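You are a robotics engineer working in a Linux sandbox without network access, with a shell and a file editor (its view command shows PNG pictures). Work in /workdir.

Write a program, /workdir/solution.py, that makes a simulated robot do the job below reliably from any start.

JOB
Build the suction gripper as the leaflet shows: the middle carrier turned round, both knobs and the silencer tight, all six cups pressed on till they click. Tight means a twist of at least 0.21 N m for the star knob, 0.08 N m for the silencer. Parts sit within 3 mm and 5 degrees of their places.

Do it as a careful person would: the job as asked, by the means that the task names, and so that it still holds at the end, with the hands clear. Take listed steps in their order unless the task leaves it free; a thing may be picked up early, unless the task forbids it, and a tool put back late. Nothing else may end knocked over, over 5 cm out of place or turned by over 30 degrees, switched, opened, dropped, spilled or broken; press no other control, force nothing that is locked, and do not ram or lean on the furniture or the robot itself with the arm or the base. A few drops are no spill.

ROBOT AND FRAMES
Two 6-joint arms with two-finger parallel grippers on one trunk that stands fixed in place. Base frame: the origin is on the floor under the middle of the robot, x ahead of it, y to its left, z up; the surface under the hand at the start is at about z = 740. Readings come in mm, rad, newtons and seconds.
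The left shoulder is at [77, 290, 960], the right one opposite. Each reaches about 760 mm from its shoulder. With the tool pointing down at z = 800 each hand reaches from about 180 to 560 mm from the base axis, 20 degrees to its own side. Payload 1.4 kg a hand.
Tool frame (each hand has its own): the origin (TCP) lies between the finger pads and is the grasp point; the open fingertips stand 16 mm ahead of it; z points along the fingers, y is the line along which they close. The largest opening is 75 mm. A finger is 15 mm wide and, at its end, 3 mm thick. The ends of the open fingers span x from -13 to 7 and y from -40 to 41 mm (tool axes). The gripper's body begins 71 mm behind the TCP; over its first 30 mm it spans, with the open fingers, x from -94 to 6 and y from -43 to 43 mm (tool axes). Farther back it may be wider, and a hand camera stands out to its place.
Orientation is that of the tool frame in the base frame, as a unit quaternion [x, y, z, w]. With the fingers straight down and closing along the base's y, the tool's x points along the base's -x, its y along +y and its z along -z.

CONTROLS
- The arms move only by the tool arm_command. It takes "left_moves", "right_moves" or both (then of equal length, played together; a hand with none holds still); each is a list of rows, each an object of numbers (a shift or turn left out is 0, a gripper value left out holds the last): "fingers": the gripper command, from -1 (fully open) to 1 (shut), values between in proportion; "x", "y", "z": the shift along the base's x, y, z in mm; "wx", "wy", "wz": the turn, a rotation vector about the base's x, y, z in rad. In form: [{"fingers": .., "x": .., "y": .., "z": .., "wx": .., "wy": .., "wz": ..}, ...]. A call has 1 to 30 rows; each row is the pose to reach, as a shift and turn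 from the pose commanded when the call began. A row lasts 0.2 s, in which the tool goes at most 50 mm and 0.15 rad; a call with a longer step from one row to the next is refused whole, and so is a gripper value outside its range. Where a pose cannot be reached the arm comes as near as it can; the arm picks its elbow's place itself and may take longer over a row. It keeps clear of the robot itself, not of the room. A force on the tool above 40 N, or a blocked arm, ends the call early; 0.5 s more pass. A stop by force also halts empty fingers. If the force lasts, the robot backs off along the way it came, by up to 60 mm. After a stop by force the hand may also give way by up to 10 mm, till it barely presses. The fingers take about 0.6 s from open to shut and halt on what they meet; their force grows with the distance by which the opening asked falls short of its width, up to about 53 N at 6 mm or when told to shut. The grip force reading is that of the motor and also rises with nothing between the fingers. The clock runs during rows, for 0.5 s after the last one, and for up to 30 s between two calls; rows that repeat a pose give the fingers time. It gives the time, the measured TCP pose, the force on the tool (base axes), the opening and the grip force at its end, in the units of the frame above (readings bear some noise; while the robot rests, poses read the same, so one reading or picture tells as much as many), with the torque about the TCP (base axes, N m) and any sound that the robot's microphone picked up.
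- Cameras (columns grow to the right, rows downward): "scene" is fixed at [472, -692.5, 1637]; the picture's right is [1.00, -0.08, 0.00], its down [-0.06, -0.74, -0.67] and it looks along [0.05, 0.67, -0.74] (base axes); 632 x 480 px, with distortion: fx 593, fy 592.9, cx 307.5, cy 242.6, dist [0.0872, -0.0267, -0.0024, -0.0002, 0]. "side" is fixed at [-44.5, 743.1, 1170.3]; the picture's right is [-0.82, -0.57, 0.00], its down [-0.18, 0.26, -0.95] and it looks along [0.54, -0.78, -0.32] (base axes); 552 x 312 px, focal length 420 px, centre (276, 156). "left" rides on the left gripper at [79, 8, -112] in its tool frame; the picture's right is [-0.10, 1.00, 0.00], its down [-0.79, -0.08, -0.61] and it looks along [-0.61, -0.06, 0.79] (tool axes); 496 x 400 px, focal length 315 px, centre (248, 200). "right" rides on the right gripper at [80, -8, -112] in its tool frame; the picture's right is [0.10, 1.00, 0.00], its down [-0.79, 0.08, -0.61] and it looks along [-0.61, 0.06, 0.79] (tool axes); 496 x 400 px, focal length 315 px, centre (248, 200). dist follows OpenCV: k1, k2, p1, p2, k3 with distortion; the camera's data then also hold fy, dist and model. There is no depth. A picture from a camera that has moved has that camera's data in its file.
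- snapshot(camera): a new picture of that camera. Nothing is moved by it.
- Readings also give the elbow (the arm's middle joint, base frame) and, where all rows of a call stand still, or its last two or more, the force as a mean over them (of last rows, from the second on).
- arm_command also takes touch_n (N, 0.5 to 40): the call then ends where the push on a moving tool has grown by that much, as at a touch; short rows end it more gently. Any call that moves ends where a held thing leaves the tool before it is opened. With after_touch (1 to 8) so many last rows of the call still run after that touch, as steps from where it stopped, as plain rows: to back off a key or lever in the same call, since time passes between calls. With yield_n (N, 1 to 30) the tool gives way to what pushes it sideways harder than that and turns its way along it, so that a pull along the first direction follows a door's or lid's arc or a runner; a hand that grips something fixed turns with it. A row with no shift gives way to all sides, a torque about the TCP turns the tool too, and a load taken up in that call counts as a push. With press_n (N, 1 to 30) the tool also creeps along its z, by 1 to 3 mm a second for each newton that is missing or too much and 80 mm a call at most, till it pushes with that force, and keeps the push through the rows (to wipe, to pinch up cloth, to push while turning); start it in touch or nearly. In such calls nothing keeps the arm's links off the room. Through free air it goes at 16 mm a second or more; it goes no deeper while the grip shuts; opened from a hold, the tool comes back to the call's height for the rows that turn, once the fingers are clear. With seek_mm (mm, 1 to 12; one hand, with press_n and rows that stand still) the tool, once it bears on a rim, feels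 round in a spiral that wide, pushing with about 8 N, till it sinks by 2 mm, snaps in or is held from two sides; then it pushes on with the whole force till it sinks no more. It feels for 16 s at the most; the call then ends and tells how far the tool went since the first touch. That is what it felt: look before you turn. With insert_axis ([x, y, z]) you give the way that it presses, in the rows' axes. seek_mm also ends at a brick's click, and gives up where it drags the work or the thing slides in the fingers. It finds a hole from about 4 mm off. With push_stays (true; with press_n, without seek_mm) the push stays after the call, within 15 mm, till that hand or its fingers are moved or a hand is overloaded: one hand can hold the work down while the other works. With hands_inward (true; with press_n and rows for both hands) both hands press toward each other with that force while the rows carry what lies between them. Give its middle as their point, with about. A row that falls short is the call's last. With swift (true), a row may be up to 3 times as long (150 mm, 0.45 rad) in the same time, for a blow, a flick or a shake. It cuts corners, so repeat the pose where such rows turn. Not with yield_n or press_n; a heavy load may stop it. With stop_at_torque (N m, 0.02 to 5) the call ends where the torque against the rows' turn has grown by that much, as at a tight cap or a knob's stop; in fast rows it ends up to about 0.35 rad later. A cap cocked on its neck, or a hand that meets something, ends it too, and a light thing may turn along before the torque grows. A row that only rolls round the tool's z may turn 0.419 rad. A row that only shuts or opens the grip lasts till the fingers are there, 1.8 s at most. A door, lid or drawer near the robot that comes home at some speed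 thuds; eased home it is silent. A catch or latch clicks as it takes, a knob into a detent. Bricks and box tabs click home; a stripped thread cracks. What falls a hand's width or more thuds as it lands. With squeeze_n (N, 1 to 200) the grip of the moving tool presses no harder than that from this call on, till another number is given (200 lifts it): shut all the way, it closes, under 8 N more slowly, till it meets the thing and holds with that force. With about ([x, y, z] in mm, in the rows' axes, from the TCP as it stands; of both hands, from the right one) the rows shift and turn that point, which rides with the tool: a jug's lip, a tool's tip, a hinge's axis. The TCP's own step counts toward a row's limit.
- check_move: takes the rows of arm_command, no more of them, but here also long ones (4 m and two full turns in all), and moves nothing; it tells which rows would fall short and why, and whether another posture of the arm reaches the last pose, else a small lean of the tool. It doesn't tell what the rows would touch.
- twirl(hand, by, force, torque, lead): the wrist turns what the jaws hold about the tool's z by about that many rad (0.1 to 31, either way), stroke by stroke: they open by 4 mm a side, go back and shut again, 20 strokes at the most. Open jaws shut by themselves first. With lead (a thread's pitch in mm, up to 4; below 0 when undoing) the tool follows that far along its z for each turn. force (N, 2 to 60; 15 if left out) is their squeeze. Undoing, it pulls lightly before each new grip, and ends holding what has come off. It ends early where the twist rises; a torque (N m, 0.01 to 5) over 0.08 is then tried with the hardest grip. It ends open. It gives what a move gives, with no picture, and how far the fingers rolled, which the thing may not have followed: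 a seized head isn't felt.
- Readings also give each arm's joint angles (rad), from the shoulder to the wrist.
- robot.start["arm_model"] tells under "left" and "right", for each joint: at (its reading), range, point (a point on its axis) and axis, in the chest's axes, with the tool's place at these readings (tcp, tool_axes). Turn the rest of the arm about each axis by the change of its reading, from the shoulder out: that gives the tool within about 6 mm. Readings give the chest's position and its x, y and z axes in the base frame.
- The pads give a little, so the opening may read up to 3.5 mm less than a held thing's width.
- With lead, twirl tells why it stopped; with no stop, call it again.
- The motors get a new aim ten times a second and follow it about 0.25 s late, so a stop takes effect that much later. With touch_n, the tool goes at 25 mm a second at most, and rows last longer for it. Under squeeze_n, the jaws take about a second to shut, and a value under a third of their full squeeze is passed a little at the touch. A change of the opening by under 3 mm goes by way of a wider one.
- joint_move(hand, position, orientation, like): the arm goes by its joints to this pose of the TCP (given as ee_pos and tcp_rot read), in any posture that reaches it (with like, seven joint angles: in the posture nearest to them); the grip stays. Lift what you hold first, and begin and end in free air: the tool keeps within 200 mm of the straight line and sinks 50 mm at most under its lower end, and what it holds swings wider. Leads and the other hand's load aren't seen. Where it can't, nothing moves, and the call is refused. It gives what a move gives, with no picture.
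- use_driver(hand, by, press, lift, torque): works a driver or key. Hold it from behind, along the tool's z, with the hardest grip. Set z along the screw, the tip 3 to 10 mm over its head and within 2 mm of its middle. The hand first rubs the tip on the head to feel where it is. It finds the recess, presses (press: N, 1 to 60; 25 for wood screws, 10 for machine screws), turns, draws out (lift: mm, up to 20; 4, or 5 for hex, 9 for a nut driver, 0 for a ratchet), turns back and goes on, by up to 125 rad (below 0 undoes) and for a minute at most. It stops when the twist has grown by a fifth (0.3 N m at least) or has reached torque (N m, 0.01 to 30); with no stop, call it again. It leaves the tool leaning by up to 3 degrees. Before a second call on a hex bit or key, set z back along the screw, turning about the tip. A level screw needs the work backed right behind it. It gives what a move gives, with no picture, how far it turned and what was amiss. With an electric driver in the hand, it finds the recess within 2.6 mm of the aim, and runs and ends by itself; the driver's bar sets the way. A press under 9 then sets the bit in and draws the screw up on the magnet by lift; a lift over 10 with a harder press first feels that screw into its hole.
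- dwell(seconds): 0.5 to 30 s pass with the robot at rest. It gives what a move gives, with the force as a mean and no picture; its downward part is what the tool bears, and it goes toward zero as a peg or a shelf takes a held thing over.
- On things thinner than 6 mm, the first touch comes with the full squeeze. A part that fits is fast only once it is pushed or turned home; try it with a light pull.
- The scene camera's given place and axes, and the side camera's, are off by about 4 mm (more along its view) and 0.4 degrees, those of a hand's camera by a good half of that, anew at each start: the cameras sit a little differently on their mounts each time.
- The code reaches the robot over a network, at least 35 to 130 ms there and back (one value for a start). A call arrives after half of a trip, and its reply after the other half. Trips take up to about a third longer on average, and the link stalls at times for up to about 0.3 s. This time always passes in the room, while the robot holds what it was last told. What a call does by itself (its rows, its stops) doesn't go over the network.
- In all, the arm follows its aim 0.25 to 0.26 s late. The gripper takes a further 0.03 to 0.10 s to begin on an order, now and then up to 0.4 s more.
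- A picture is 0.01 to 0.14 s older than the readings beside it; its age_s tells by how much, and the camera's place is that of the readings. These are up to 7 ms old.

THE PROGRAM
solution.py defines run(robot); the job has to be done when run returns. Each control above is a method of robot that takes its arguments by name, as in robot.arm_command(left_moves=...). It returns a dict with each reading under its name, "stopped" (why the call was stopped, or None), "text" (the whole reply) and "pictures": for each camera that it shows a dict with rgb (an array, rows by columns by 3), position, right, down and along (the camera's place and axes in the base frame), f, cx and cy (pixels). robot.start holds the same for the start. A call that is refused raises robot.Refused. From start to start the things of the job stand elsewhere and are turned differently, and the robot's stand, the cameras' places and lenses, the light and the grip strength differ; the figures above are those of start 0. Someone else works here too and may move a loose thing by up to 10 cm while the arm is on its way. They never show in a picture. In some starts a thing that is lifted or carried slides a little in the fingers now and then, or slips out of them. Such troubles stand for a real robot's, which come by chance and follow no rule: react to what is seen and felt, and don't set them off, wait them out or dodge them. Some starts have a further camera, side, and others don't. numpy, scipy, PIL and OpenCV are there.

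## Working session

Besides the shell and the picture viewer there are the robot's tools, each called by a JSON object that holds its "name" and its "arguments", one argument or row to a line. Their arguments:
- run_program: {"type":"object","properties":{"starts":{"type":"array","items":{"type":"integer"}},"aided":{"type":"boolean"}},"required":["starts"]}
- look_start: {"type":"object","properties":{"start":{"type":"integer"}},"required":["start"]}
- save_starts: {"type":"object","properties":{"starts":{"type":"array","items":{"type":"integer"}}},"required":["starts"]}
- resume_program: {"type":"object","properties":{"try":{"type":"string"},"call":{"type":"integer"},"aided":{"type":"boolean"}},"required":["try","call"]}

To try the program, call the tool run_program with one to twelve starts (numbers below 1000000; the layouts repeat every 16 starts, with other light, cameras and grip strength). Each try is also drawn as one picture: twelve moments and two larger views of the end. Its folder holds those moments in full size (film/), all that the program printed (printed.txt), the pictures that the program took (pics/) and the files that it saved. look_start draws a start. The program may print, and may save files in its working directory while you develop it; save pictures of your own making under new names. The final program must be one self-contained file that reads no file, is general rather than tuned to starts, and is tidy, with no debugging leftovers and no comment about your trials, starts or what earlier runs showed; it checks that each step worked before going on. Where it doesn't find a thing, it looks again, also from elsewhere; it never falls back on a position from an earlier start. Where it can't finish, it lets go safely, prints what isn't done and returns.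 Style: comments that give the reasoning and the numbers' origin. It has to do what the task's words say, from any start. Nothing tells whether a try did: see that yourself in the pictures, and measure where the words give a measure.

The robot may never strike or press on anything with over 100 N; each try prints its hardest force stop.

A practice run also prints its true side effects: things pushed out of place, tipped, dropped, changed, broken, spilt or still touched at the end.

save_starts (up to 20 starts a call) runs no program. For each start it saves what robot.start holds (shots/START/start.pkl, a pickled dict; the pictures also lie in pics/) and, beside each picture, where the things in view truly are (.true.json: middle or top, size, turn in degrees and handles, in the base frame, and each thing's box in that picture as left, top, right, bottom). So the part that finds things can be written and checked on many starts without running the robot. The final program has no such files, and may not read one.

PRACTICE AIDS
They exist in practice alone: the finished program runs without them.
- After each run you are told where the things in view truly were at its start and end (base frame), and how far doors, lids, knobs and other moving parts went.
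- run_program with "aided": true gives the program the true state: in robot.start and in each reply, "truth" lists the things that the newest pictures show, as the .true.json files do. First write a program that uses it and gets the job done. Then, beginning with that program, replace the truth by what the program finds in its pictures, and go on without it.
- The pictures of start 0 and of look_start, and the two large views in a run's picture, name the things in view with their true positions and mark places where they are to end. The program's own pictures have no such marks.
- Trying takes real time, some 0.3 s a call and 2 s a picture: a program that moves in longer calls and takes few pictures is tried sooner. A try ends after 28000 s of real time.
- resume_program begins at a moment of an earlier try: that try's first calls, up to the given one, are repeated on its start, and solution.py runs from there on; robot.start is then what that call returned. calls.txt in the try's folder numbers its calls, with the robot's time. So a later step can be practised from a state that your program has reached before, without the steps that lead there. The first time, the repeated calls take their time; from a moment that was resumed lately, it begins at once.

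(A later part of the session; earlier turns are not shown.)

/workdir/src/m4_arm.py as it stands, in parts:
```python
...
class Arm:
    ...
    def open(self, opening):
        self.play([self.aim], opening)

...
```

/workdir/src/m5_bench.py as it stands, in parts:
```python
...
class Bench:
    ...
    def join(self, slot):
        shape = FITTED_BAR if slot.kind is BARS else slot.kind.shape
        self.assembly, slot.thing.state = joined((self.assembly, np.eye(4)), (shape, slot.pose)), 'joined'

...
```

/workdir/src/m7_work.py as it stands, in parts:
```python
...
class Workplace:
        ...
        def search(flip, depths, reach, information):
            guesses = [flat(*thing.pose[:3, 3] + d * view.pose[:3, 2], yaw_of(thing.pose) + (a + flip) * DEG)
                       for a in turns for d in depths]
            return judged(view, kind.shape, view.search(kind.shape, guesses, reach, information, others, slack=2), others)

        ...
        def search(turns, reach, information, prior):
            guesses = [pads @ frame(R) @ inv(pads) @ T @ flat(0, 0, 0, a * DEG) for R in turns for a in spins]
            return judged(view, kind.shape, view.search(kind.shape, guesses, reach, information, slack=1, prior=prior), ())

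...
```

{"name": "run_program", "arguments": {
  "starts": [207,208,209,201,212,213,214,215,216,217,218,219],
  "aided": true
}}

```text
start 207: the program ran to its end; ended at 1964 s after 987 calls; force stops 0; side effects: none; picture: runs/025_start207/film.png
truly, at the start (base frame, mm): cup carrier middle [508.0, 160.0, 766.0], turned -2.0 degrees; cup carrier middle [415.0, 237.0, 766.0], turned -41.0 degrees; cup carrier middle [414.0, 331.0, 766.0], turned -14.0 degrees; clamp bar middle [533.0, 305.0, 746.0], turned -108.0 degrees; large suction cup middle [442.0, -131.0, 762.0], turned -121.0 degrees; small suction cup middle [401.0, -106.0, 759.0], turned -121.0 degrees; large suction cup middle [418.0, -170.0, 762.0], turned -121.0 degrees; small suction cup middle [377.0, -144.0, 759.0], turned -121.0 degrees; large suction cup middle [395.0, -208.0, 762.0], turned -121.0 degrees; small suction cup middle [354.0, -183.0, 759.0], turned -121.0 degrees; star knob middle [544.0, -101.0, 751.0], turned -70.0 degrees; star knob middle [581.0, -236.0, 751.0], turned -99.0 degrees; silencer middle [482.0, -320.0, 762.0], turned -88.0 degrees; peg board middle [398.0, -157.0, 748.0], turned -121.0 degrees
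truly, at the end (base frame, mm): cup carrier middle [500.0, 80.0, 825.0], turned 0.0 degrees; cup carrier middle [500.0, -21.0, 825.0], turned -1.0 degrees; cup carrier middle [500.0, 30.0, 825.0], turned 180.0 degrees; clamp bar middle [499.0, 29.0, 822.0], turned 90.0 degrees; large suction cup middle [461.0, 80.0, 838.0], turned -123.0 degrees; small suction cup middle [539.0, 80.0, 854.0], turned -54.0 degrees; large suction cup middle [461.0, -20.0, 838.0], turned -85.0 degrees; small suction cup middle [461.0, 30.0, 854.0], turned -105.0 degrees; large suction cup middle [539.0, 30.0, 838.0], turned -141.0 degrees; small suction cup middle [539.0, -21.0, 854.0], turned -121.0 degrees; star knob middle [500.0, 120.0, 839.0], turned -147.0 degrees; star knob middle [500.0, -60.0, 839.0], turned -123.0 degrees; silencer middle [597.0, 30.0, 823.0], turned 43.0 degrees; peg board middle [398.0, -155.0, 748.0], turned -122.0 degrees
Setback: the cup carrier has slipped out of the fingers.
Setback: the left arm was stopped: stopped in row 1 (left hand): the held thing left the tool; the commanded pose is now the measured one.
The suction gripper is built.
calls 987 real 2236 s

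start 208: the program ran to its end; ended at 1788 s after 857 calls; force stops 0; side effects: none; picture: runs/025_start208/film.png
truly, at the start (base frame, mm): cup carrier middle [486.0, 157.0, 766.0], turned 10.0 degrees; cup carrier middle [448.0, 229.0, 766.0], turned -22.0 degrees; cup carrier middle [408.0, 332.0, 766.0], turned 17.0 degrees; clamp bar middle [540.0, 316.0, 746.0], turned -83.0 degrees; large suction cup middle [442.0, -176.0, 762.0], turned -92.0 degrees; small suction cup middle [394.0, -174.0, 759.0], turned -92.0 degrees; large suction cup middle [440.0, -221.0, 762.0], turned -92.0 degrees; small suction cup middle [392.0, -219.0, 759.0], turned -92.0 degrees; large suction cup middle [439.0, -266.0, 762.0], turned -92.0 degrees; small suction cup middle [391.0, -264.0, 759.0], turned -92.0 degrees; star knob middle [539.0, -184.0, 751.0], turned -99.0 degrees; star knob middle [568.0, -117.0, 751.0], turned -106.0 degrees; silencer middle [671.0, -294.0, 762.0], turned -81.0 degrees; peg board middle [416.0, -220.0, 748.0], turned -92.0 degrees
truly, at the end (base frame, mm): cup carrier middle [500.0, 80.0, 825.0], turned 0.0 degrees; cup carrier middle [500.0, -21.0, 825.0], turned 0.0 degrees; cup carrier middle [500.0, 30.0, 825.0], turned -180.0 degrees; clamp bar middle [500.0, 30.0, 822.0], turned 90.0 degrees; large suction cup middle [461.0, -21.0, 838.0], turned -56.0 degrees; small suction cup middle [539.0, 80.0, 854.0], turned -60.0 degrees; large suction cup middle [539.0, 30.0, 838.0], turned -150.0 degrees; small suction cup middle [539.0, -21.0, 854.0], turned -69.0 degrees; large suction cup middle [461.0, 81.0, 838.0], turned -122.0 degrees; small suction cup middle [461.0, 30.0, 854.0], turned -55.0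 degrees; star knob middle [500.0, -60.0, 839.0], turned -120.0 degrees; star knob middle [500.0, 120.0, 839.0], turned -149.0 degrees; silencer middle [597.0, 30.0, 823.0], turned -111.0 degrees; peg board middle [416.0, -218.0, 748.0], turned -92.0 degrees
The suction gripper is built.
calls 857 real 2017 s

start 209: the program ran to its end; ended at 2001 s after 964 calls; force stops 1, the hardest at 40 N; side effects: none; picture: runs/025_start209/film.png
truly, at the start (base frame, mm): cup carrier middle [465.0, 194.0, 766.0], turned -30.0 degrees; cup carrier middle [487.0, 280.0, 766.0], turned -8.0 degrees; cup carrier middle [416.0, 335.0, 766.0], turned -9.0 degrees; clamp bar middle [609.0, 301.0, 746.0], turned -76.0 degrees; large suction cup middle [497.0, -130.0, 762.0], turned -120.0 degrees; small suction cup middle [455.0, -106.0, 759.0], turned -120.0 degrees; large suction cup middle [475.0, -169.0, 762.0], turned -120.0 degrees; small suction cup middle [433.0, -145.0, 759.0], turned -120.0 degrees; large suction cup middle [452.0, -208.0, 762.0], turned -120.0 degrees; small suction cup middle [411.0, -184.0, 759.0], turned -120.0 degrees; star knob middle [581.0, -54.0, 751.0], turned -127.0 degrees; star knob middle [654.0, -146.0, 751.0], turned -41.0 degrees; silencer middle [613.0, -218.0, 762.0], turned -93.0 degrees; peg board middle [454.0, -157.0, 748.0], turned -120.0 degrees
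truly, at the end (base frame, mm): cup carrier middle [500.0, -21.0, 825.0], turned 0.0 degrees; cup carrier middle [500.0, 30.0, 825.0], turned -180.0 degrees; cup carrier middle [500.0, 80.0, 825.0], turned 0.0 degrees; clamp bar middle [499.0, 30.0, 822.0], turned -90.0 degrees; large suction cup middle [539.0, 30.0, 838.0], turned -175.0 degrees; small suction cup middle [539.0, -21.0, 854.0], turned -134.0 degrees; large suction cup middle [461.0, -21.0, 838.0], turned -80.0 degrees; small suction cup middle [539.0, 80.0, 854.0], turned -66.0 degrees; large suction cup middle [461.0, 80.0, 838.0], turned -129.0 degrees; small suction cup middle [461.0, 30.0, 854.0], turned -83.0 degrees; star knob middle [500.0, 120.0, 839.0], turned 179.0 degrees; star knob middle [500.0, -60.0, 839.0], turned -21.0 degrees; silencer middle [597.0, 30.0, 823.0], turned -55.0 degrees; peg board middle [455.0, -157.0, 748.0], turned -119.0 degrees
Setback: the clamp bar is not where it was.
Setback: the right arm was stopped: stopped in row 8 (right hand): the force on the tool passed its limit at 40 N (the readings are from after the stop); the commanded pose is now the measured one.
The suction gripper is built.
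calls 964 real 2202 s

start 201: the program ran to its end; ended at 1891 s after 897 calls; force stops 0; side effects: none; picture: runs/025_start201/film.png
truly, at the start (base frame, mm): cup carrier middle [359.0, 170.0, 766.0], turned -35.0 degrees; cup carrier middle [419.0, 284.0, 766.0], turned -1.0 degrees; cup carrier middle [521.0, 210.0, 766.0], turned 26.0 degrees; clamp bar middle [666.0, 213.0, 746.0], turned -78.0 degrees; large suction cup middle [498.0, -164.0, 762.0], turned -120.0 degrees; small suction cup middle [457.0, -140.0, 759.0], turned -120.0 degrees; large suction cup middle [475.0, -203.0, 762.0], turned -120.0 degrees; small suction cup middle [434.0, -179.0, 759.0], turned -120.0 degrees; large suction cup middle [453.0, -242.0, 762.0], turned -120.0 degrees; small suction cup middle [411.0, -218.0, 759.0], turned -120.0 degrees; star knob middle [583.0, -87.0, 751.0], turned -75.0 degrees; star knob middle [586.0, -219.0, 751.0], turned -57.0 degrees; silencer middle [611.0, -164.0, 762.0], turned -125.0 degrees; peg board middle [455.0, -191.0, 748.0], turned -120.0 degrees
truly, at the end (base frame, mm): cup carrier middle [500.0, -21.0, 826.0], turned 0.0 degrees; cup carrier middle [500.0, 30.0, 825.0], turned 180.0 degrees; cup carrier middle [500.0, 80.0, 825.0], turned 0.0 degrees; clamp bar middle [500.0, 30.0, 822.0], turned -90.0 degrees; large suction cup middle [461.0, -21.0, 838.0], turned -88.0 degrees; small suction cup middle [539.0, 80.0, 854.0], turned -108.0 degrees; large suction cup middle [539.0, 29.0, 838.0], turned -149.0 degrees; small suction cup middle [461.0, 30.0, 854.0], turned -102.0 degrees; large suction cup middle [461.0, 80.0, 838.0], turned -139.0 degrees; small suction cup middle [539.0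, -21.0, 854.0], turned -92.0 degrees; star knob middle [500.0, 120.0, 839.0], turned 98.0 degrees; star knob middle [500.0, -60.0, 839.0], turned -57.0 degrees; silencer middle [597.0, 30.0, 823.0], turned -14.0 degrees; peg board middle [455.0, -192.0, 748.0], turned -121.0 degrees
The suction gripper is built.
calls 897 real 2042 s

start 212: the program ran to its end; ended at 1917 s after 954 calls; force stops 0; side effects: none; picture: runs/025_start212/film.png
truly, at the start (base frame, mm): cup carrier middle [442.0, 168.0, 766.0], turned 25.0 degrees; cup carrier middle [392.0, 249.0, 766.0], turned 24.0 degrees; cup carrier middle [457.0, 374.0, 766.0], turned 18.0 degrees; clamp bar middle [573.0, 310.0, 746.0], turned -67.0 degrees; large suction cup middle [396.0, -155.0, 762.0], turned -53.0 degrees; small suction cup middle [358.0, -184.0, 759.0], turned -53.0 degrees; large suction cup middle [423.0, -192.0, 762.0], turned -53.0 degrees; small suction cup middle [384.0, -220.0, 759.0], turned -53.0 degrees; large suction cup middle [450.0, -228.0, 762.0], turned -53.0 degrees; small suction cup middle [411.0, -256.0, 759.0], turned -53.0 degrees; star knob middle [600.0, -73.0, 751.0], turned -69.0 degrees; star knob middle [673.0, -217.0, 751.0], turned -80.0 degrees; silencer middle [617.0, -196.0, 762.0], turned -58.0 degrees; peg board middle [404.0, -206.0, 748.0], turned -53.0 degrees
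truly, at the end (base frame, mm): cup carrier middle [500.0, 80.0, 825.0], turned 1.0 degrees; cup carrier middle [500.0, -21.0, 826.0], turned 0.0 degrees; cup carrier middle [500.0, 30.0, 825.0], turned -179.0 degrees; clamp bar middle [499.0, 30.0, 822.0], turned -90.0 degrees; large suction cup middle [461.0, 80.0, 838.0], turned -26.0 degrees; small suction cup middle [539.0, 81.0, 853.0], turned 9.0 degrees; large suction cup middle [539.0, 30.0, 838.0], turned 47.0 degrees; small suction cup middle [539.0, -21.0, 854.0], turned -29.0 degrees; large suction cup middle [461.0, -21.0, 838.0], turned -37.0 degrees; small suction cup middle [461.0, 29.0, 854.0], turned -37.0 degrees; star knob middle [500.0, 120.0, 839.0], turned 94.0 degrees; star knob middle [500.0, -60.0, 839.0], turned -38.0 degrees; silencer middle [597.0, 30.0, 823.0], turned -60.0 degrees; peg board middle [406.0, -207.0, 748.0], turned -54.0 degrees
Setback: the silencer is not where it was.
The suction gripper is built.
calls 954 real 2191 s

start 213: the program ran to its end; ended at 1984 s after 962 calls; force stops 0; side effects: none; picture: runs/025_start213/film.png
truly, at the start (base frame, mm): cup carrier middle [508.0, 205.0, 766.0], turned 7.0 degrees; cup carrier middle [482.0, 289.0, 766.0], turned 2.0 degrees; cup carrier middle [462.0, 362.0, 766.0], turned -24.0 degrees; clamp bar middle [633.0, 197.0, 746.0], turned -91.0 degrees; large suction cup middle [518.0, -112.0, 762.0], turned -112.0 degrees; small suction cup middle [474.0, -94.0, 759.0], turned -112.0 degrees; large suction cup middle [501.0, -154.0, 762.0], turned -112.0 degrees; small suction cup middle [457.0, -136.0, 759.0], turned -112.0 degrees; large suction cup middle [484.0, -196.0, 762.0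], turned -112.0 degrees; small suction cup middle [440.0, -177.0, 759.0], turned -112.0 degrees; star knob middle [606.0, -86.0, 751.0], turned -92.0 degrees; star knob middle [610.0, -155.0, 751.0], turned -77.0 degrees; silencer middle [471.0, -297.0, 762.0], turned -81.0 degrees
truly, at the end (base frame, mm): cup carrier middle [500.0, -21.0, 825.0], turned 0.0 degrees; cup carrier middle [500.0, 80.0, 825.0], turned 0.0 degrees; cup carrier middle [500.0, 30.0, 825.0], turned -180.0 degrees; clamp bar middle [499.0, 30.0, 822.0], turned -90.0 degrees; large suction cup middle [461.0, -21.0, 838.0], turned -172.0 degrees; small suction cup middle [539.0, -21.0, 854.0], turned 135.0 degrees; large suction cup middle [539.0, 30.0, 838.0], turned -133.0 degrees; small suction cup middle [539.0, 80.0, 853.0], turned -126.0 degrees; large suction cup middle [461.0, 80.0, 838.0], turned -122.0 degrees; small suction cup middle [461.0, 30.0, 854.0], turned -85.0 degrees; star knob middle [500.0, 120.0, 839.0], turned -163.0 degrees; star knob middle [500.0, -60.0, 839.0], turned 8.0 degrees; silencer middle [597.0, 30.0, 823.0], turned -23.0 degrees
Setback: no clamp bar is within reach.
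Setback: the star knob is not where it was.
Setback: the small suction cup is not made out in the fingers.
The suction gripper is built.
calls 962 real 2200 s

start 214: the program ran to its end; ended at 1771 s after 910 calls; force stops 0; side effects: none; picture: runs/025_start214/film.png
truly, at the start (base frame, mm): cup carrier middle [429.0, 187.0, 766.0], turned 35.0 degrees; cup carrier middle [413.0, 264.0, 766.0], turned -6.0 degrees; cup carrier middle [514.0, 383.0, 766.0], turned 7.0 degrees; clamp bar middle [586.0, 222.0, 746.0], turned -88.0 degrees; large suction cup middle [454.0, -93.0, 762.0], turned -95.0 degrees; small suction cup middle [407.0, -89.0, 759.0], turned -95.0 degrees; large suction cup middle [450.0, -138.0, 762.0], turned -95.0 degrees; small suction cup middle [402.0, -134.0, 759.0], turned -95.0 degrees; large suction cup middle [446.0, -183.0, 762.0], turned -95.0 degrees; small suction cup middle [398.0, -179.0, 759.0], turned -95.0 degrees; star knob middle [612.0, -65.0, 751.0], turned -104.0 degrees; star knob middle [532.0, -179.0, 751.0], turned -56.0 degrees; silencer middle [553.0, -311.0, 762.0], turned -74.0 degrees; peg board middle [426.0, -136.0, 748.0], turned -95.0 degrees
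truly, at the end (base frame, mm): cup carrier middle [500.0, 30.0, 825.0], turned 180.0 degrees; cup carrier middle [500.0, 80.0, 825.0], turned 0.0 degrees; cup carrier middle [500.0, -21.0, 825.0], turned 0.0 degrees; clamp bar middle [499.0, 29.0, 822.0], turned -90.0 degrees; large suction cup middle [461.0, -21.0, 838.0], turned -138.0 degrees; small suction cup middle [539.0, 80.0, 854.0], turned -39.0 degrees; large suction cup middle [539.0, 30.0, 838.0], turned -107.0 degrees; small suction cup middle [461.0, 30.0, 854.0], turned -56.0 degrees; large suction cup middle [461.0, 80.0, 838.0], turned -129.0 degrees; small suction cup middle [539.0, -21.0, 854.0], turned -67.0 degrees; star knob middle [500.0, 120.0, 839.0], turned 145.0 degrees; star knob middle [500.0, -60.0, 839.0], turned -61.0 degrees; silencer middle [597.0, 30.0, 823.0], turned -53.0 degrees; peg board middle [428.0, -136.0, 748.0], turned -95.0 degrees
Setback: the star knob is not where it was.
The suction gripper is built.
calls 910 real 2112 s

start 215: the program ran to its end; ended at 1862 s after 884 calls; force stops 0; side effects: none; picture: runs/025_start215/film.png
truly, at the start (base frame, mm): cup carrier middle [432.0, 151.0, 766.0], turned -16.0 degrees; cup carrier middle [364.0, 233.0, 766.0], turned -16.0 degrees; cup carrier middle [521.0, 292.0, 766.0], turned 21.0 degrees; clamp bar middle [614.0, 232.0, 746.0], turned -87.0 degrees; large suction cup middle [388.0, -67.0, 762.0], turned -62.0 degrees; small suction cup middle [346.0, -89.0, 759.0], turned -62.0 degrees; large suction cup middle [409.0, -107.0, 762.0], turned -62.0 degrees; small suction cup middle [367.0, -129.0, 759.0], turned -62.0 degrees; large suction cup middle [430.0, -147.0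, 762.0], turned -62.0 degrees; small suction cup middle [387.0, -169.0, 759.0], turned -62.0 degrees; star knob middle [689.0, -150.0, 751.0], turned -91.0 degrees; star knob middle [635.0, -153.0, 751.0], turned -104.0 degrees; silencer middle [615.0, -323.0, 762.0], turned -60.0 degrees; peg board middle [388.0, -118.0, 748.0], turned -62.0 degrees
truly, at the end (base frame, mm): cup carrier middle [500.0, 80.0, 825.0], turned 0.0 degrees; cup carrier middle [500.0, -21.0, 825.0], turned 0.0 degrees; cup carrier middle [500.0, 30.0, 825.0], turned 180.0 degrees; clamp bar middle [499.0, 29.0, 822.0], turned -90.0 degrees; large suction cup middle [461.0, 80.0, 838.0], turned -10.0 degrees; small suction cup middle [539.0, 80.0, 854.0], turned -98.0 degrees; large suction cup middle [539.0, 30.0, 838.0], turned -29.0 degrees; small suction cup middle [461.0, 30.0, 854.0], turned 6.0 degrees; large suction cup middle [461.0, -21.0, 838.0], turned -14.0 degrees; small suction cup middle [539.0, -21.0, 854.0], turned -35.0 degrees; star knob middle [500.0, 120.0, 839.0], turned -148.0 degrees; star knob middle [500.0, -60.0, 839.0], turned -83.0 degrees; silencer middle [597.0, 30.0, 823.0], turned -12.0 degrees; peg board middle [388.0, -118.0, 748.0], turned -62.0 degrees
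Setback: the left arm was stopped: stopped in row 7 (left hand): the held thing left the tool; the commanded pose is now the measured one.
Setback: the star knob is not where it was.
The suction gripper is built.
calls 884 real 2191 s

start 216: the program ran to its end; ended at 2042 s after 1029 calls; force stops 0; side effects: none; picture: runs/025_start216/film.png
truly, at the start (base frame, mm): cup carrier middle [499.0, 187.0, 766.0], turned 2.0 degrees; cup carrier middle [490.0, 248.0, 766.0], turned -9.0 degrees; cup carrier middle [384.0, 337.0, 766.0], turned 34.0 degrees; clamp bar middle [580.0, 228.0, 746.0], turned -88.0 degrees; large suction cup middle [432.0, -93.0, 762.0], turned -117.0 degrees; small suction cup middle [389.0, -71.0, 759.0], turned -117.0 degrees; large suction cup middle [411.0, -133.0, 762.0], turned -117.0 degrees; small suction cup middle [369.0, -111.0, 759.0], turned -117.0 degrees; large suction cup middle [391.0, -173.0, 762.0], turned -117.0 degrees; small suction cup middle [348.0, -151.0, 759.0], turned -117.0 degrees; star knob middle [658.0, -50.0, 751.0], turned -88.0 degrees; star knob middle [529.0, -176.0, 751.0], turned -42.0 degrees; silencer middle [628.0, -299.0, 762.0], turned -52.0 degrees; peg board middle [390.0, -122.0, 748.0], turned -117.0 degrees
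truly, at the end (base frame, mm): cup carrier middle [500.0, 30.0, 825.0], turned 180.0 degrees; cup carrier middle [500.0, 80.0, 825.0], turned 0.0 degrees; cup carrier middle [500.0, -21.0, 825.0], turned 0.0 degrees; clamp bar middle [499.0, 30.0, 822.0], turned 90.0 degrees; large suction cup middle [461.0, -21.0, 838.0], turned -145.0 degrees; small suction cup middle [539.0, -21.0, 854.0], turned -102.0 degrees; large suction cup middle [539.0, 30.0, 838.0], turned -151.0 degrees; small suction cup middle [539.0, 80.0, 853.0], turned -160.0 degrees; large suction cup middle [461.0, 80.0, 838.0], turned -140.0 degrees; small suction cup middle [461.0, 30.0, 854.0], turned -67.0 degrees; star knob middle [500.0, 120.0, 839.0], turned -99.0 degrees; star knob middle [500.0, -60.0, 839.0], turned -62.0 degrees; silencer middle [597.0, 30.0, 823.0], turned -19.0 degrees; peg board middle [386.0, -120.0, 748.0], turned -119.0 degrees
Setback: the clamp bar does not go on.
The suction gripper is built.
calls 1029 real 2279 s

start 217: the program ran to its end; ended at 2203 s after 1046 calls; force stops 0; side effects: none; picture: runs/025_start217/film.png
truly, at the start (base frame, mm): cup carrier middle [359.0, 170.0, 766.0], turned -35.0 degrees; cup carrier middle [419.0, 284.0, 766.0], turned -1.0 degrees; cup carrier middle [521.0, 210.0, 766.0], turned 26.0 degrees; clamp bar middle [666.0, 213.0, 746.0], turned -78.0 degrees; large suction cup middle [498.0, -164.0, 762.0], turned -120.0 degrees; small suction cup middle [457.0, -140.0, 759.0], turned -120.0 degrees; large suction cup middle [475.0, -203.0, 762.0], turned -120.0 degrees; small suction cup middle [434.0, -179.0, 759.0], turned -120.0 degrees; large suction cup middle [453.0, -242.0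, 762.0], turned -120.0 degrees; small suction cup middle [411.0, -218.0, 759.0], turned -120.0 degrees; star knob middle [583.0, -87.0, 751.0], turned -75.0 degrees; star knob middle [586.0, -219.0, 751.0], turned -57.0 degrees; silencer middle [611.0, -164.0, 762.0], turned -125.0 degrees; peg board middle [455.0, -191.0, 748.0], turned -120.0 degrees
truly, at the end (base frame, mm): cup carrier middle [500.0, 80.0, 825.0], turned 0.0 degrees; cup carrier middle [500.0, -21.0, 825.0], turned 0.0 degrees; cup carrier middle [500.0, 30.0, 825.0], turned 180.0 degrees; clamp bar middle [499.0, 29.0, 822.0], turned -90.0 degrees; large suction cup middle [461.0, -20.0, 838.0], turned -98.0 degrees; small suction cup middle [539.0, 80.0, 855.0], turned -82.0 degrees; large suction cup middle [539.0, 30.0, 838.0], turned -132.0 degrees; small suction cup middle [539.0, -21.0, 854.0], turned -97.0 degrees; large suction cup middle [461.0, 80.0, 838.0], turned -127.0 degrees; small suction cup middle [461.0, 30.0, 854.0], turned -84.0 degrees; star knob middle [500.0, 120.0, 839.0], turned 20.0 degrees; star knob middle [500.0, -60.0, 839.0], turned -59.0 degrees; silencer middle [597.0, 30.0, 823.0], turned -27.0 degrees; peg board middle [455.0, -189.0, 748.0], turned -121.0 degrees
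Setback: the cup carrier has slipped out of the fingers.
Setback: the left arm was stopped: stopped in row 1 (left hand): the held thing left the tool; the commanded pose is now the measured one.
Setback: the star knob is not made out in the fingers.
The suction gripper is built.
calls 1046 real 2411 s

start 218: the program ran to its end; ended at 1902 s after 939 calls; force stops 0; side effects: none; picture: runs/025_start218/film.png
truly, at the start (base frame, mm): cup carrier middle [377.0, 110.0, 766.0], turned -3.0 degrees; cup carrier middle [377.0, 242.0, 766.0], turned 35.0 degrees; cup carrier middle [490.0, 335.0, 766.0], turned 6.0 degrees; clamp bar middle [643.0, 167.0, 746.0], turned -76.0 degrees; large suction cup middle [420.0, -159.0, 762.0], turned -80.0 degrees; small suction cup middle [372.0, -168.0, 759.0], turned -80.0 degrees; large suction cup middle [428.0, -204.0, 762.0], turned -80.0 degrees; small suction cup middle [380.0, -212.0, 759.0], turned -80.0 degrees; large suction cup middle [435.0, -248.0, 762.0], turned -80.0 degrees; small suction cup middle [388.0, -256.0, 759.0], turned -80.0 degrees; star knob middle [581.0, -74.0, 751.0], turned -62.0 degrees; star knob middle [526.0, -132.0, 751.0], turned -86.0 degrees; silencer middle [641.0, -270.0, 762.0], turned -99.0 degrees; peg board middle [404.0, -208.0, 748.0], turned -80.0 degrees
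truly, at the end (base frame, mm): cup carrier middle [500.0, -21.0, 825.0], turned 0.0 degrees; cup carrier middle [500.0, 80.0, 825.0], turned 0.0 degrees; cup carrier middle [500.0, 30.0, 825.0], turned 180.0 degrees; clamp bar middle [499.0, 30.0, 822.0], turned -90.0 degrees; large suction cup middle [539.0, 30.0, 838.0], turned -34.0 degrees; small suction cup middle [539.0, 80.0, 853.0], turned -32.0 degrees; large suction cup middle [461.0, -21.0, 838.0], turned -29.0 degrees; small suction cup middle [461.0, 30.0, 854.0], turned -57.0 degrees; large suction cup middle [461.0, 80.0, 838.0], turned -100.0 degrees; small suction cup middle [539.0, -21.0, 854.0], turned -37.0 degrees; star knob middle [500.0, 120.0, 839.0], turned 91.0 degrees; star knob middle [500.0, -60.0, 839.0], turned -54.0 degrees; silencer middle [597.0, 30.0, 823.0], turned 30.0 degrees; peg board middle [405.0, -209.0, 748.0], turned -81.0 degrees
Setback: the silencer is not where it was.
The suction gripper is built.
calls 939 real 2184 s

start 219: the program ran to its end; ended at 1942 s after 956 calls; force stops 0; side effects: none; picture: runs/025_start219/film.png
truly, at the start (base frame, mm): cup carrier middle [441.0, 198.0, 766.0], turned -21.0 degrees; cup carrier middle [484.0, 263.0, 766.0], turned 2.0 degrees; cup carrier middle [394.0, 352.0, 766.0], turned 35.0 degrees; clamp bar middle [595.0, 237.0, 746.0], turned -108.0 degrees; large suction cup middle [408.0, -90.0, 762.0], turned -97.0 degrees; small suction cup middle [361.0, -83.0, 759.0], turned -97.0 degrees; large suction cup middle [403.0, -134.0, 762.0], turned -97.0 degrees; small suction cup middle [355.0, -128.0, 759.0], turned -97.0 degrees; large suction cup middle [397.0, -179.0, 762.0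], turned -97.0 degrees; small suction cup middle [349.0, -173.0, 759.0], turned -97.0 degrees; star knob middle [561.0, -131.0, 751.0], turned -65.0 degrees; star knob middle [590.0, -207.0, 751.0], turned -62.0 degrees; silencer middle [541.0, -343.0, 762.0], turned -108.0 degrees; peg board middle [379.0, -131.0, 748.0], turned -97.0 degrees
truly, at the end (base frame, mm): cup carrier middle [500.0, 80.0, 825.0], turned 0.0 degrees; cup carrier middle [500.0, -21.0, 825.0], turned 0.0 degrees; cup carrier middle [500.0, 30.0, 825.0], turned 180.0 degrees; clamp bar middle [500.0, 30.0, 822.0], turned -90.0 degrees; large suction cup middle [461.0, 80.0, 838.0], turned -44.0 degrees; small suction cup middle [461.0, 30.0, 854.0], turned -127.0 degrees; large suction cup middle [539.0, 30.0, 838.0], turned -47.0 degrees; small suction cup middle [539.0, -21.0, 854.0], turned -99.0 degrees; large suction cup middle [461.0, -21.0, 838.0], turned -63.0 degrees; small suction cup middle [539.0, 80.0, 854.0], turned -33.0 degrees; star knob middle [500.0, -60.0, 839.0], turned -60.0 degrees; star knob middle [500.0, 120.0, 839.0], turned -53.0 degrees; silencer middle [597.0, 30.0, 823.0], turned -139.0 degrees; peg board middle [381.0, -133.0, 748.0], turned -97.0 degrees
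The suction gripper is built.
calls 956 real 2163 s
```

```bash
cd /workdir; cat > sm.py <<'E'
import re,sys,glob
for d in sorted(glob.glob(f'runs/{sys.argv[1]}_start*')):
    step='';snaps={};tw={};sb=[];tries={}
    for l in open(d+'/lines.txt'):
        m=re.match(r'(\d+) == (?!above)(.*?)  \(',l)
        if m: step=m[2]
        if 'heard' in l and 'snap' in l: snaps[step]=snaps.get(step,0)+1
        if ' twist more' in l: tw[step+str(len([k for k in tw if k.startswith(step)]) if 0 else '')]=re.search(r'M=\[.*?, .*?, (.*?)\]',l)[1]
        if 'SETBACK' in l: sb.append(l.split()[0]+':'+l.split('why=')[1].strip()[:40])
        if ' dipped' in l: tries[step]=tries.get(step,0)+1
        if 'heard' in l and 'snap' not in l: sb.append(l.split()[0]+':'+re.search(r'heard: [^|]*',l)[0].strip())
    print(d[-3:],'snaps',sum('cup' in k for k in snaps),'tw',list(tw.values()),'tries',''.join(str(min(v,9)) for v in tries.values()),sb)
E
python3 sm.py 025
```

```text
201 snaps 6 tw ['0.72', '0.45', '0.44'] tries 1111111121111 []
207 snaps 6 tw ['0.62', '0.9', '0.35'] tries 1111112111111 ['83:the cup carrier has slipped out of the f', '84:the left arm was stopped: stopped in row']
208 snaps 6 tw ['0.92', '0.5', '0.34'] tries 1211111111111 []
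209 snaps 6 tw ['0.74', '0.83', '0.55'] tries 1112121111121 ['122:the clamp bar is not where it was', '327:the right arm was stopped: stopped in ro']
212 snaps 6 tw ['0.62', '0.5', '0.34'] tries 1113111111111 ['611:the silencer is not where it was']
213 snaps 6 tw ['0.82', '0.54', '0.4'] tries 1111111111112 ['120:no clamp bar is within reach', '152:the star knob is not where it was', '925:the small suction cup is not made out in']
214 snaps 6 tw ['0.87', '1.05', '0.44'] tries 1211111111111 ['317:the star knob is not where it was']
215 snaps 6 tw ['0.75', '0.62', '0.42'] tries 1111111111111 ['74:the left arm was stopped: stopped in row', '302:the star knob is not where it was']
216 snaps 6 tw ['0.63', '0.61', '0.39'] tries 3119111111111 ['228:the clamp bar does not go on']
217 snaps 5 tw ['0.72', '0.46', '0.37'] tries 1113111211611 ['75:the cup carrier has slipped out of the f', '76:the left arm was stopped: stopped in row', '355:the star knob is not made out in the fin']
218 snaps 6 tw ['0.73', '0.5', '0.42'] tries 2113111111111 ['590:the silencer is not where it was']
219 snaps 6 tw ['0.86', '0.74', '0.49'] tries 1111111111111 []
```

```bash
cd /workdir && ls && wc -l src/* && python3 sm.py 025
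```

```text
L.py
a1.py
a2.py
a3.py
a4.py
b1.py
b2.py
b3.py
b4.py
ba.pkl
ba.py
ba0.py
ba2.py
ba3.pkl
ba3.py
base0.py
bchk.py
bdrop.py
bfit.pkl
body.py
body2.py
bone.py
build.py
c1.py
c2.py
c3.py
c4.py
d1.py
d2.py
d3.py
ds.pkl
ds.py
ds_old.pkl
dv.py
e1.py
e2.py
e3.py
e4.py
ed.py
f1.py
geo.json
geo.py
k1.pkl
k1.py
k2.py
k3.py
k4.py
k5.py
k6.pkl
k6.py
k7.py
k8.py
kdata.pkl
kin.py
l1.py
l2.py
l3.py
mont.py
mv.py
off.py
p1.py
p2.py
p3.py
p4.py
p5.py
p6.py
pf.py
pf2.py
pfit.pkl
pics
pl.py
q1.py
q2.py
q3.py
q4.py
r1.py
r2.py
r3.py
rb
rb.py
runs
s1.py
s2.py
s3.py
sh.py
shots
show.py
sl.py
sm.py
solution.py
src
src_old1
src_old2
src_old3
src_old4
src_old5
src_old6
start0
t1.py
t10.py
t2.py
t3.py
t4.py
t5.py
t6.py
t7.py
t8.py
t9.py
tr.py
tw.py
tw2.py
u1.py
u2.py
u3.py
u4.py
u5.py
u6.py
v
vis.py
w1.py
w10.py
w2.pkl
w2.py
w3.py
w3a.txt
w3b.txt
w4.py
w5.py
w5_carrier.pkl
w5_knob.pkl
w5_large.pkl
w5_silencer.pkl
w5_small.pkl
w6.pkl
w6.py
w7.py
w8.py
w9.py
z1.py
z2.py
z3.py
zoom.py
    43 src/a_kin.py
   101 src/m0_head.py
   191 src/m1_shapes.py
   193 src/m2_view.py
   109 src/m3_find.py
   274 src/m4_arm.py
   133 src/m5_bench.py
   230 src/m6_plan.py
   363 src/m7_work.py
   251 src/m8_job.py
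    45 src/x_arm.py
    94 src/z_dev.py
  2027 total
201 snaps 6 tw ['0.72', '0.45', '0.44'] tries 1111111121111 []
207 snaps 6 tw ['0.62', '0.9', '0.35'] tries 1111112111111 ['83:the cup carrier has slipped out of the f', '84:the left arm was stopped: stopped in row']
208 snaps 6 tw ['0.92', '0.5', '0.34'] tries 1211111111111 []
209 snaps 6 tw ['0.74', '0.83', '0.55'] tries 1112121111121 ['122:the clamp bar is not where it was', '327:the right arm was stopped: stopped in ro']
212 snaps 6 tw ['0.62', '0.5', '0.34'] tries 1113111111111 ['611:the silencer is not where it was']
213 snaps 6 tw ['0.82', '0.54', '0.4'] tries 1111111111112 ['120:no clamp bar is within reach', '152:the star knob is not where it was', '925:the small suction cup is not made out in']
214 snaps 6 tw ['0.87', '1.05', '0.44'] tries 1211111111111 ['317:the star knob is not where it was']
215 snaps 6 tw ['0.75', '0.62', '0.42'] tries 1111111111111 ['74:the left arm was stopped: stopped in row', '302:the star knob is not where it was']
216 snaps 6 tw ['0.63', '0.61', '0.39'] tries 3119111111111 ['228:the clamp bar does not go on']
217 snaps 5 tw ['0.72', '0.46', '0.37'] tries 1113111211611 ['75:the cup carrier has slipped out of the f', '76:the left arm was stopped: stopped in row', '355:the star knob is not made out in the fin']
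218 snaps 6 tw ['0.73', '0.5', '0.42'] tries 2113111111111 ['590:the silencer is not where it was']
219 snaps 6 tw ['0.86', '0.74', '0.49'] tries 1111111111111 []
```

```bash
cd /workdir && cat src/m8_job.py
```

```text
# ---------------------------------------------------------------- the job

PITCH = 1.25        # of the studs' threads, and about that of the silencer's
SQUEEZE = 35.       # with this grip the fingers slip before a thread can suffer: at 1 N m on a knob, 0.4 on the silencer
DRAG = .23          # the joints' friction adds up to 0.16 N m to the twist that is read; the rest is margin


def height_over(view, shape, T, seat):
    """How high a round part stands over its seat, if it is on the seat's axis.

    A picture tells direction far better than distance, so the part is slid along the line of sight onto that axis.
    """
    eye, middle = apply(inv(seat), [view.pose[:3, 3], apply(T, shape.middle)])
    ray = middle - eye
    return eye[2] - ray[2] * (eye[:2] @ ray[:2]) / (ray[:2] @ ray[:2]) - shape.middle[2]


class Job(Workplace):
    def __init__(self, robot):
        super().__init__(robot)
        self.slots = leaflet_slots()

    # -------- setting parts on

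    def line_up(self, arm, goal):
        """Looks at load and base together: the tool pose at which the load would sit at the goal, and its height now."""
        view, kind = arm.look(), arm.load.kind
        self.in_hand(arm, view)
        seat, load = self.sight_base(arm, view) @ goal, arm.pose() @ arm.hold
        height = gap(load, seat)[2]
        if kind.round:
            seat = seat @ flat(0, 0, 0, yaw_of(inv(seat) @ load))
            height = (height + height_over(view, kind.shape, load, seat)) / 2
        note('off', off=gap(load, seat), height=height)  #dev
        return seat @ inv(arm.hold), height

    def lower(self, arm, slot, T):
        """From just above its pins, stud or stem, lowers the load toward its seat, where the tool would be at T."""
        touching, foot = moved(T, UP * slot.rise), arm.hold[:3, 3]
        arm.trim(touching, foot, not slot.kind.round)
        arm.dip(touching, foot, 6. if slot.kind.round else 8.)
        note('dipped', miss=gap(arm.pose() @ arm.hold, touching @ arm.hold))  #dev
        if slot.kind.round:
            arm.bear(moved(T, UP * min(slot.thread, slot.rise - 6)), foot, 4.)
        elif gap(touching, arm.pose())[2] > 3:      # a long part that stands on a pin would be prised round in the fingers
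            arm.go(moved(T, -UP * 7), step=3., free=False, rest=2)
        note('lowered', miss=gap(arm.pose() @ arm.hold, T @ arm.hold))  #dev

    def press_home(self, arm, slot, goal, T, height):
        """Presses a cup that has found its stem till it clicks. From 20 N on, the fingers would slide down the cup."""
        for force in (8., 12., 16.):
            if not arm.clicked and height < slot.rise - 1.5:
                arm.bear(T, arm.hold[:3, 3], force)
                arm.relax()
                T, height = self.line_up(arm, goal)
        return arm.clicked or height < 1

    def set_on(self, arm, slot):
        """Brings the load onto its pins, stud or stem. How far ahead a small part is, is least sure, so tries vary that."""
        kind = slot.kind
        cost, goal = self.planner.ending(slot, arm, arm.hold, self.bench.points())
        if cost == np.inf:
            raise Setback('the %s is held badly' % kind.name)
        self.travel(arm, moved(self.bench.base @ goal @ inv(arm.hold), UP * (slot.rise + 22)))
        checkpoint(self, 'above ' + slot.name)  #dev
        T, _ = self.line_up(arm, goal)
        arm.clicked = False
        for ahead in (0, 0, -1.5, 1.5, -3, 3, 0, 0):
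            arm.go(arm.pose(arm.joints(moved(T, UP * slot.rise)) - [0, .012, 0, 0, 0, 0]), step=4.)     # some 5 mm above
            T, _ = self.line_up(arm, goal)
            self.lower(arm, slot, moved(T, ahead * kind.round * rot(2, heading_of(T))[:, 0]))
            arm.relax()
            T, height = self.line_up(arm, goal)
            if self.press_home(arm, slot, goal, T, height) if kind in CUPS else height < slot.thread + 1.8:
                return goal
            arm.go(moved(T, UP * (slot.rise + 12)), step=5.)
        raise Setback('the %s does not go on' % slot.name)

    def gauge(self, arm, slot):
        """Looks at a mounted part: its pose as this arm sees it, and how high it stands over its seat."""
        view, thing, shape = arm.look(), slot.thing, slot.kind.shape
        shift = self.sight_base(arm, view) @ inv(self.bench.base)
        seat = shift @ self.bench.base @ slot.pose
        others = [(other, shift @ T) for other, T in self.bench.solids(thing, ('mounted',))]
        spins, spin = ([-20, 0, 20], 20) if slot.kind is KNOBS else ([0], 1)
        guesses = [shift @ thing.pose @ flat(0, 0, 0, a * DEG) for a in spins]
        fit = judged(view, shape, view.search(shape, guesses, 5., trust((1, 1, 3), (.5, .5, spin)), others, slack=1), others)
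        height = height_over(view, shape, fit.pose, seat) if slot.kind.round else gap(fit.pose, seat)[2]
        note('gauge', view, [(shape, fit)], gap=gap(fit.pose, shift @ thing.pose), height=height)  #dev
        if fit.score < .2 or norm(gap(fit.pose, seat)[:2]) > (5 if slot.kind.round else 3):
            raise Setback('the %s is not seen in its place' % slot.name)
        seen = seat @ flat(0, 0, height, yaw_of(inv(seat) @ fit.pose))
        thing.pose = inv(shift) @ seen
        return seen, height

    def sits(self, arm, slot):
        """Whether a look shows the mounted part in its place, and no higher than it should be before it is turned."""
        try:
            return self.gauge(arm, slot)[1] < slot.thread + 2.5
        except Setback:
            return False

    def mount(self, slot):
        """Fetches a part, sets it on, lets go and checks that it has stayed.

        After a check that has failed, two looks from elsewhere decide whether the part has to be taken again.
        """
        thing = slot.thing
        if thing and thing.state == 'mounted' and not any(self.sits(self.visit(thing), slot) for _ in range(2)):
            thing.state = 'loose'
        if not thing or thing.state != 'mounted':
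            loose = self.round_up(slot.kind)
            arm = self.take([thing] if thing in loose else loose, functools.partial(self.planner.ending, slot))
            slot.thing = None
            goal = self.set_on(arm, slot)
            self.planner.tried.clear()
            slot.thing = thing = arm.load
            thing.pose, thing.state = moved(self.bench.base @ goal, UP * slot.thread), 'mounted'
            if slot.twist:      # a first turn under a light push, so that the thread holds it
                T, axis = arm.pose(), apply(arm.pose(), arm.hold[:3, 3])
                angle = self.planner.sweep(arm, T, axis, slot.kind, self.planner.around(slot))[0]
                arm.twist(T, axis, 0., max(angle, -60 * DEG), push=3.)
            self.let_go(arm, slot.kind)
            if not self.sits(arm, slot):
                raise Setback('the %s is not seen to sit right' % slot.name)
        if not slot.kind.round:
            self.bench.join(slot)

    # -------- screwing

    def screw(self, slot, leave=0.):
        """Turns a part down its thread stroke by stroke, till it is tight or only so many mm are left."""
        kind = slot.kind
        arm, grasp, lo, hi = self.planner.screwing(slot)
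        heading, seen = np.clip(arm.outward(slot.thing.pose[:3, 3]), lo, hi), slot.thing.pose
        note('screw', side=arm.side, lean=grasp.lean / DEG, lo=lo / DEG, hi=hi / DEG)  #dev
        self.travel(arm, backed(flat(*seen[:3, 3], heading) @ grasp.holding, HOVER), kind.opening)
        for distance in (CLOSE, 0):
            seen, _ = self.gauge(arm, slot)
            arm.go(backed(flat(*seen[:3, 3], heading) @ grasp.holding, distance))
        lowest = np.inf     # the least that can be left, by all looks so far and the turns since
        for _ in range(int(3 * slot.thread / PITCH * 2 * np.pi / (hi - lo))):
            seen, height = self.gauge(arm, slot)
            if leave and height < leave + .1:
                return self.let_go(arm, kind)
            T, axis = flat(*seen[:3, 3]) @ grasp.holding, seen[:3, 3]
            reach = [a for a in np.arange(lo, hi + .01, 5 * DEG) if arm.strain(turned(T, axis, a)) <= 2]
            if len(reach) < 3 or reach[-1] - reach[0] < kind.period:
                raise Setback('the %s is too far off to be turned' % slot.name)
            # The pads have to meet two lobes of a star each, or their squeeze would turn it.
            start = reach[-1] + .1 - (reach[-1] + .1 - yaw_of(seen)) % kind.period if kind.period else reach[-1]
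            end = max(reach[0], start - (height - leave) / PITCH * 2 * np.pi) if leave else reach[0]
            arm.follow([arm.joints(turned(T, axis, a)) for a in heading + (start - heading) * eased(abs(start - heading) / .17)])
            arm.grip(kind, SQUEEZE)
            lowest = min(lowest, height)
            heading, tight = self.stroke(arm, slot, T, axis, start, end, lowest < .8, 3. * (height > slot.thread - .6))
            lowest -= (start - heading) / (2 * np.pi) * PITCH
            slot.thing.pose = slot.thing.pose @ flat(0, 0, 0, heading - start)
            if tight and height < 1.5:
                return self.let_go(arm, kind)
            arm.relax()
            arm.open(kind.opening)
        raise Setback('the %s does not get tight' % slot.name)

    @staticmethod
    def stroke(arm, slot, T, axis, start, end, near_seat, push):
        """One clockwise stroke: the heading that it ends at, and whether the part has come tight.

        The soft wrist winds up by 0.1 rad for 1 N m, so near the seat the twist is read after each such step.
        """
        steps = int((start - end) / .1) + 1 if near_seat else 1
        for a, b in itertools.pairwise(np.linspace(start, end, steps + 1)):
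            twist = arm.twist(T, axis, a, b, push)
            feel(arm, 'twist', slot.kind.name)  #dev
            if twist > slot.twist + DRAG:
                twist = arm.twist(T, axis, b, b - .03)      # a mere catch would give way now
                feel(arm, 'twist more', slot.kind.name)  #dev
                if twist > slot.twist + DRAG:
                    return heading_of(arm.pose()), True
        return end, False

    # -------- the whole

    def clear_hands(self):
        """After a setback: draws both hands clear, and puts down what they still hold."""
        for arm in self.arms:
            thing = arm.load if arm.load and arm.load.state == 'held' else None
            if thing and arm.holds(thing.kind):
                arm.go(moved(arm.pose(), UP * 30), step=6.)
                held = leaving(thing.kind, arm.hold, flat(0, 0, 0, -heading_of(inv(arm.hold)) * thing.kind.round))
                spot = self.planner.refuge(arm, thing.kind, held, self.bench.points())[1]
                if spot is None:
                    raise Setback('there is no room to put the %s down' % thing.kind.name)
                self.put_down(arm, spot)
            elif not arm.parked:
                if thing:
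                    self.bench.forget(thing)
                arm.load = None
                arm.relax()
                arm.open(min(75, arm.opening + 14))
                arm.go(backed(arm.pose(), 45), step=8.)

    def finish(self):
        self.clear_hands()
        for arm in self.arms:
            self.park(arm)

    def attempt(self, step, *arguments):
        """Does a step and tells whether it has worked. After a setback it looks the bench over and tries again."""
        for tries in range(6):
            try:
                if tries and self.bench.base is not None:
                    self.clear_hands()
                    self.survey(self.scene(), .01)
                step(*arguments)
                return True
            except (Setback, self.robot.Refused) as trouble:
                print('Setback: %s.' % trouble)
                note('SETBACK', why=str(trouble))  #dev
        return False

    def steps(self):
        """The leaflet's order. One knob alone would lever the bar up, so the first waits just short of its seat."""
        right, left, silencer = (slot for slot in self.slots if slot.twist)
        yield 'find the base', self.find_base
        for arm in self.arms[::-1]:
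            yield 'calibrate the %s arm' % arm.side, self.calibrate, arm
        for kind in KINDS:
            yield 'look for each %s' % kind.name, self.hunt, kind
        for slot in self.slots:
            yield 'fit the ' + slot.name, self.mount, slot
            if slot is right:
                yield 'run the right knob down', self.screw, right, .6
            for screwed in [left, right, left] if slot is left else [silencer] * (slot is silencer):
                yield 'tighten the ' + screwed.name, self.screw, screwed

    def work(self):
        steps = list(self.steps())
        while steps:
            checkpoint(self, steps[0][0], len(steps))  #dev
            if not self.attempt(*steps[0][1:]):
                break
            del steps[0]
        self.attempt(self.finish)
        print('Not done: %s.' % ', '.join(step[0] for step in steps) if steps else 'The suction gripper is built.')


def run(robot):
    Job(robot).work()
```

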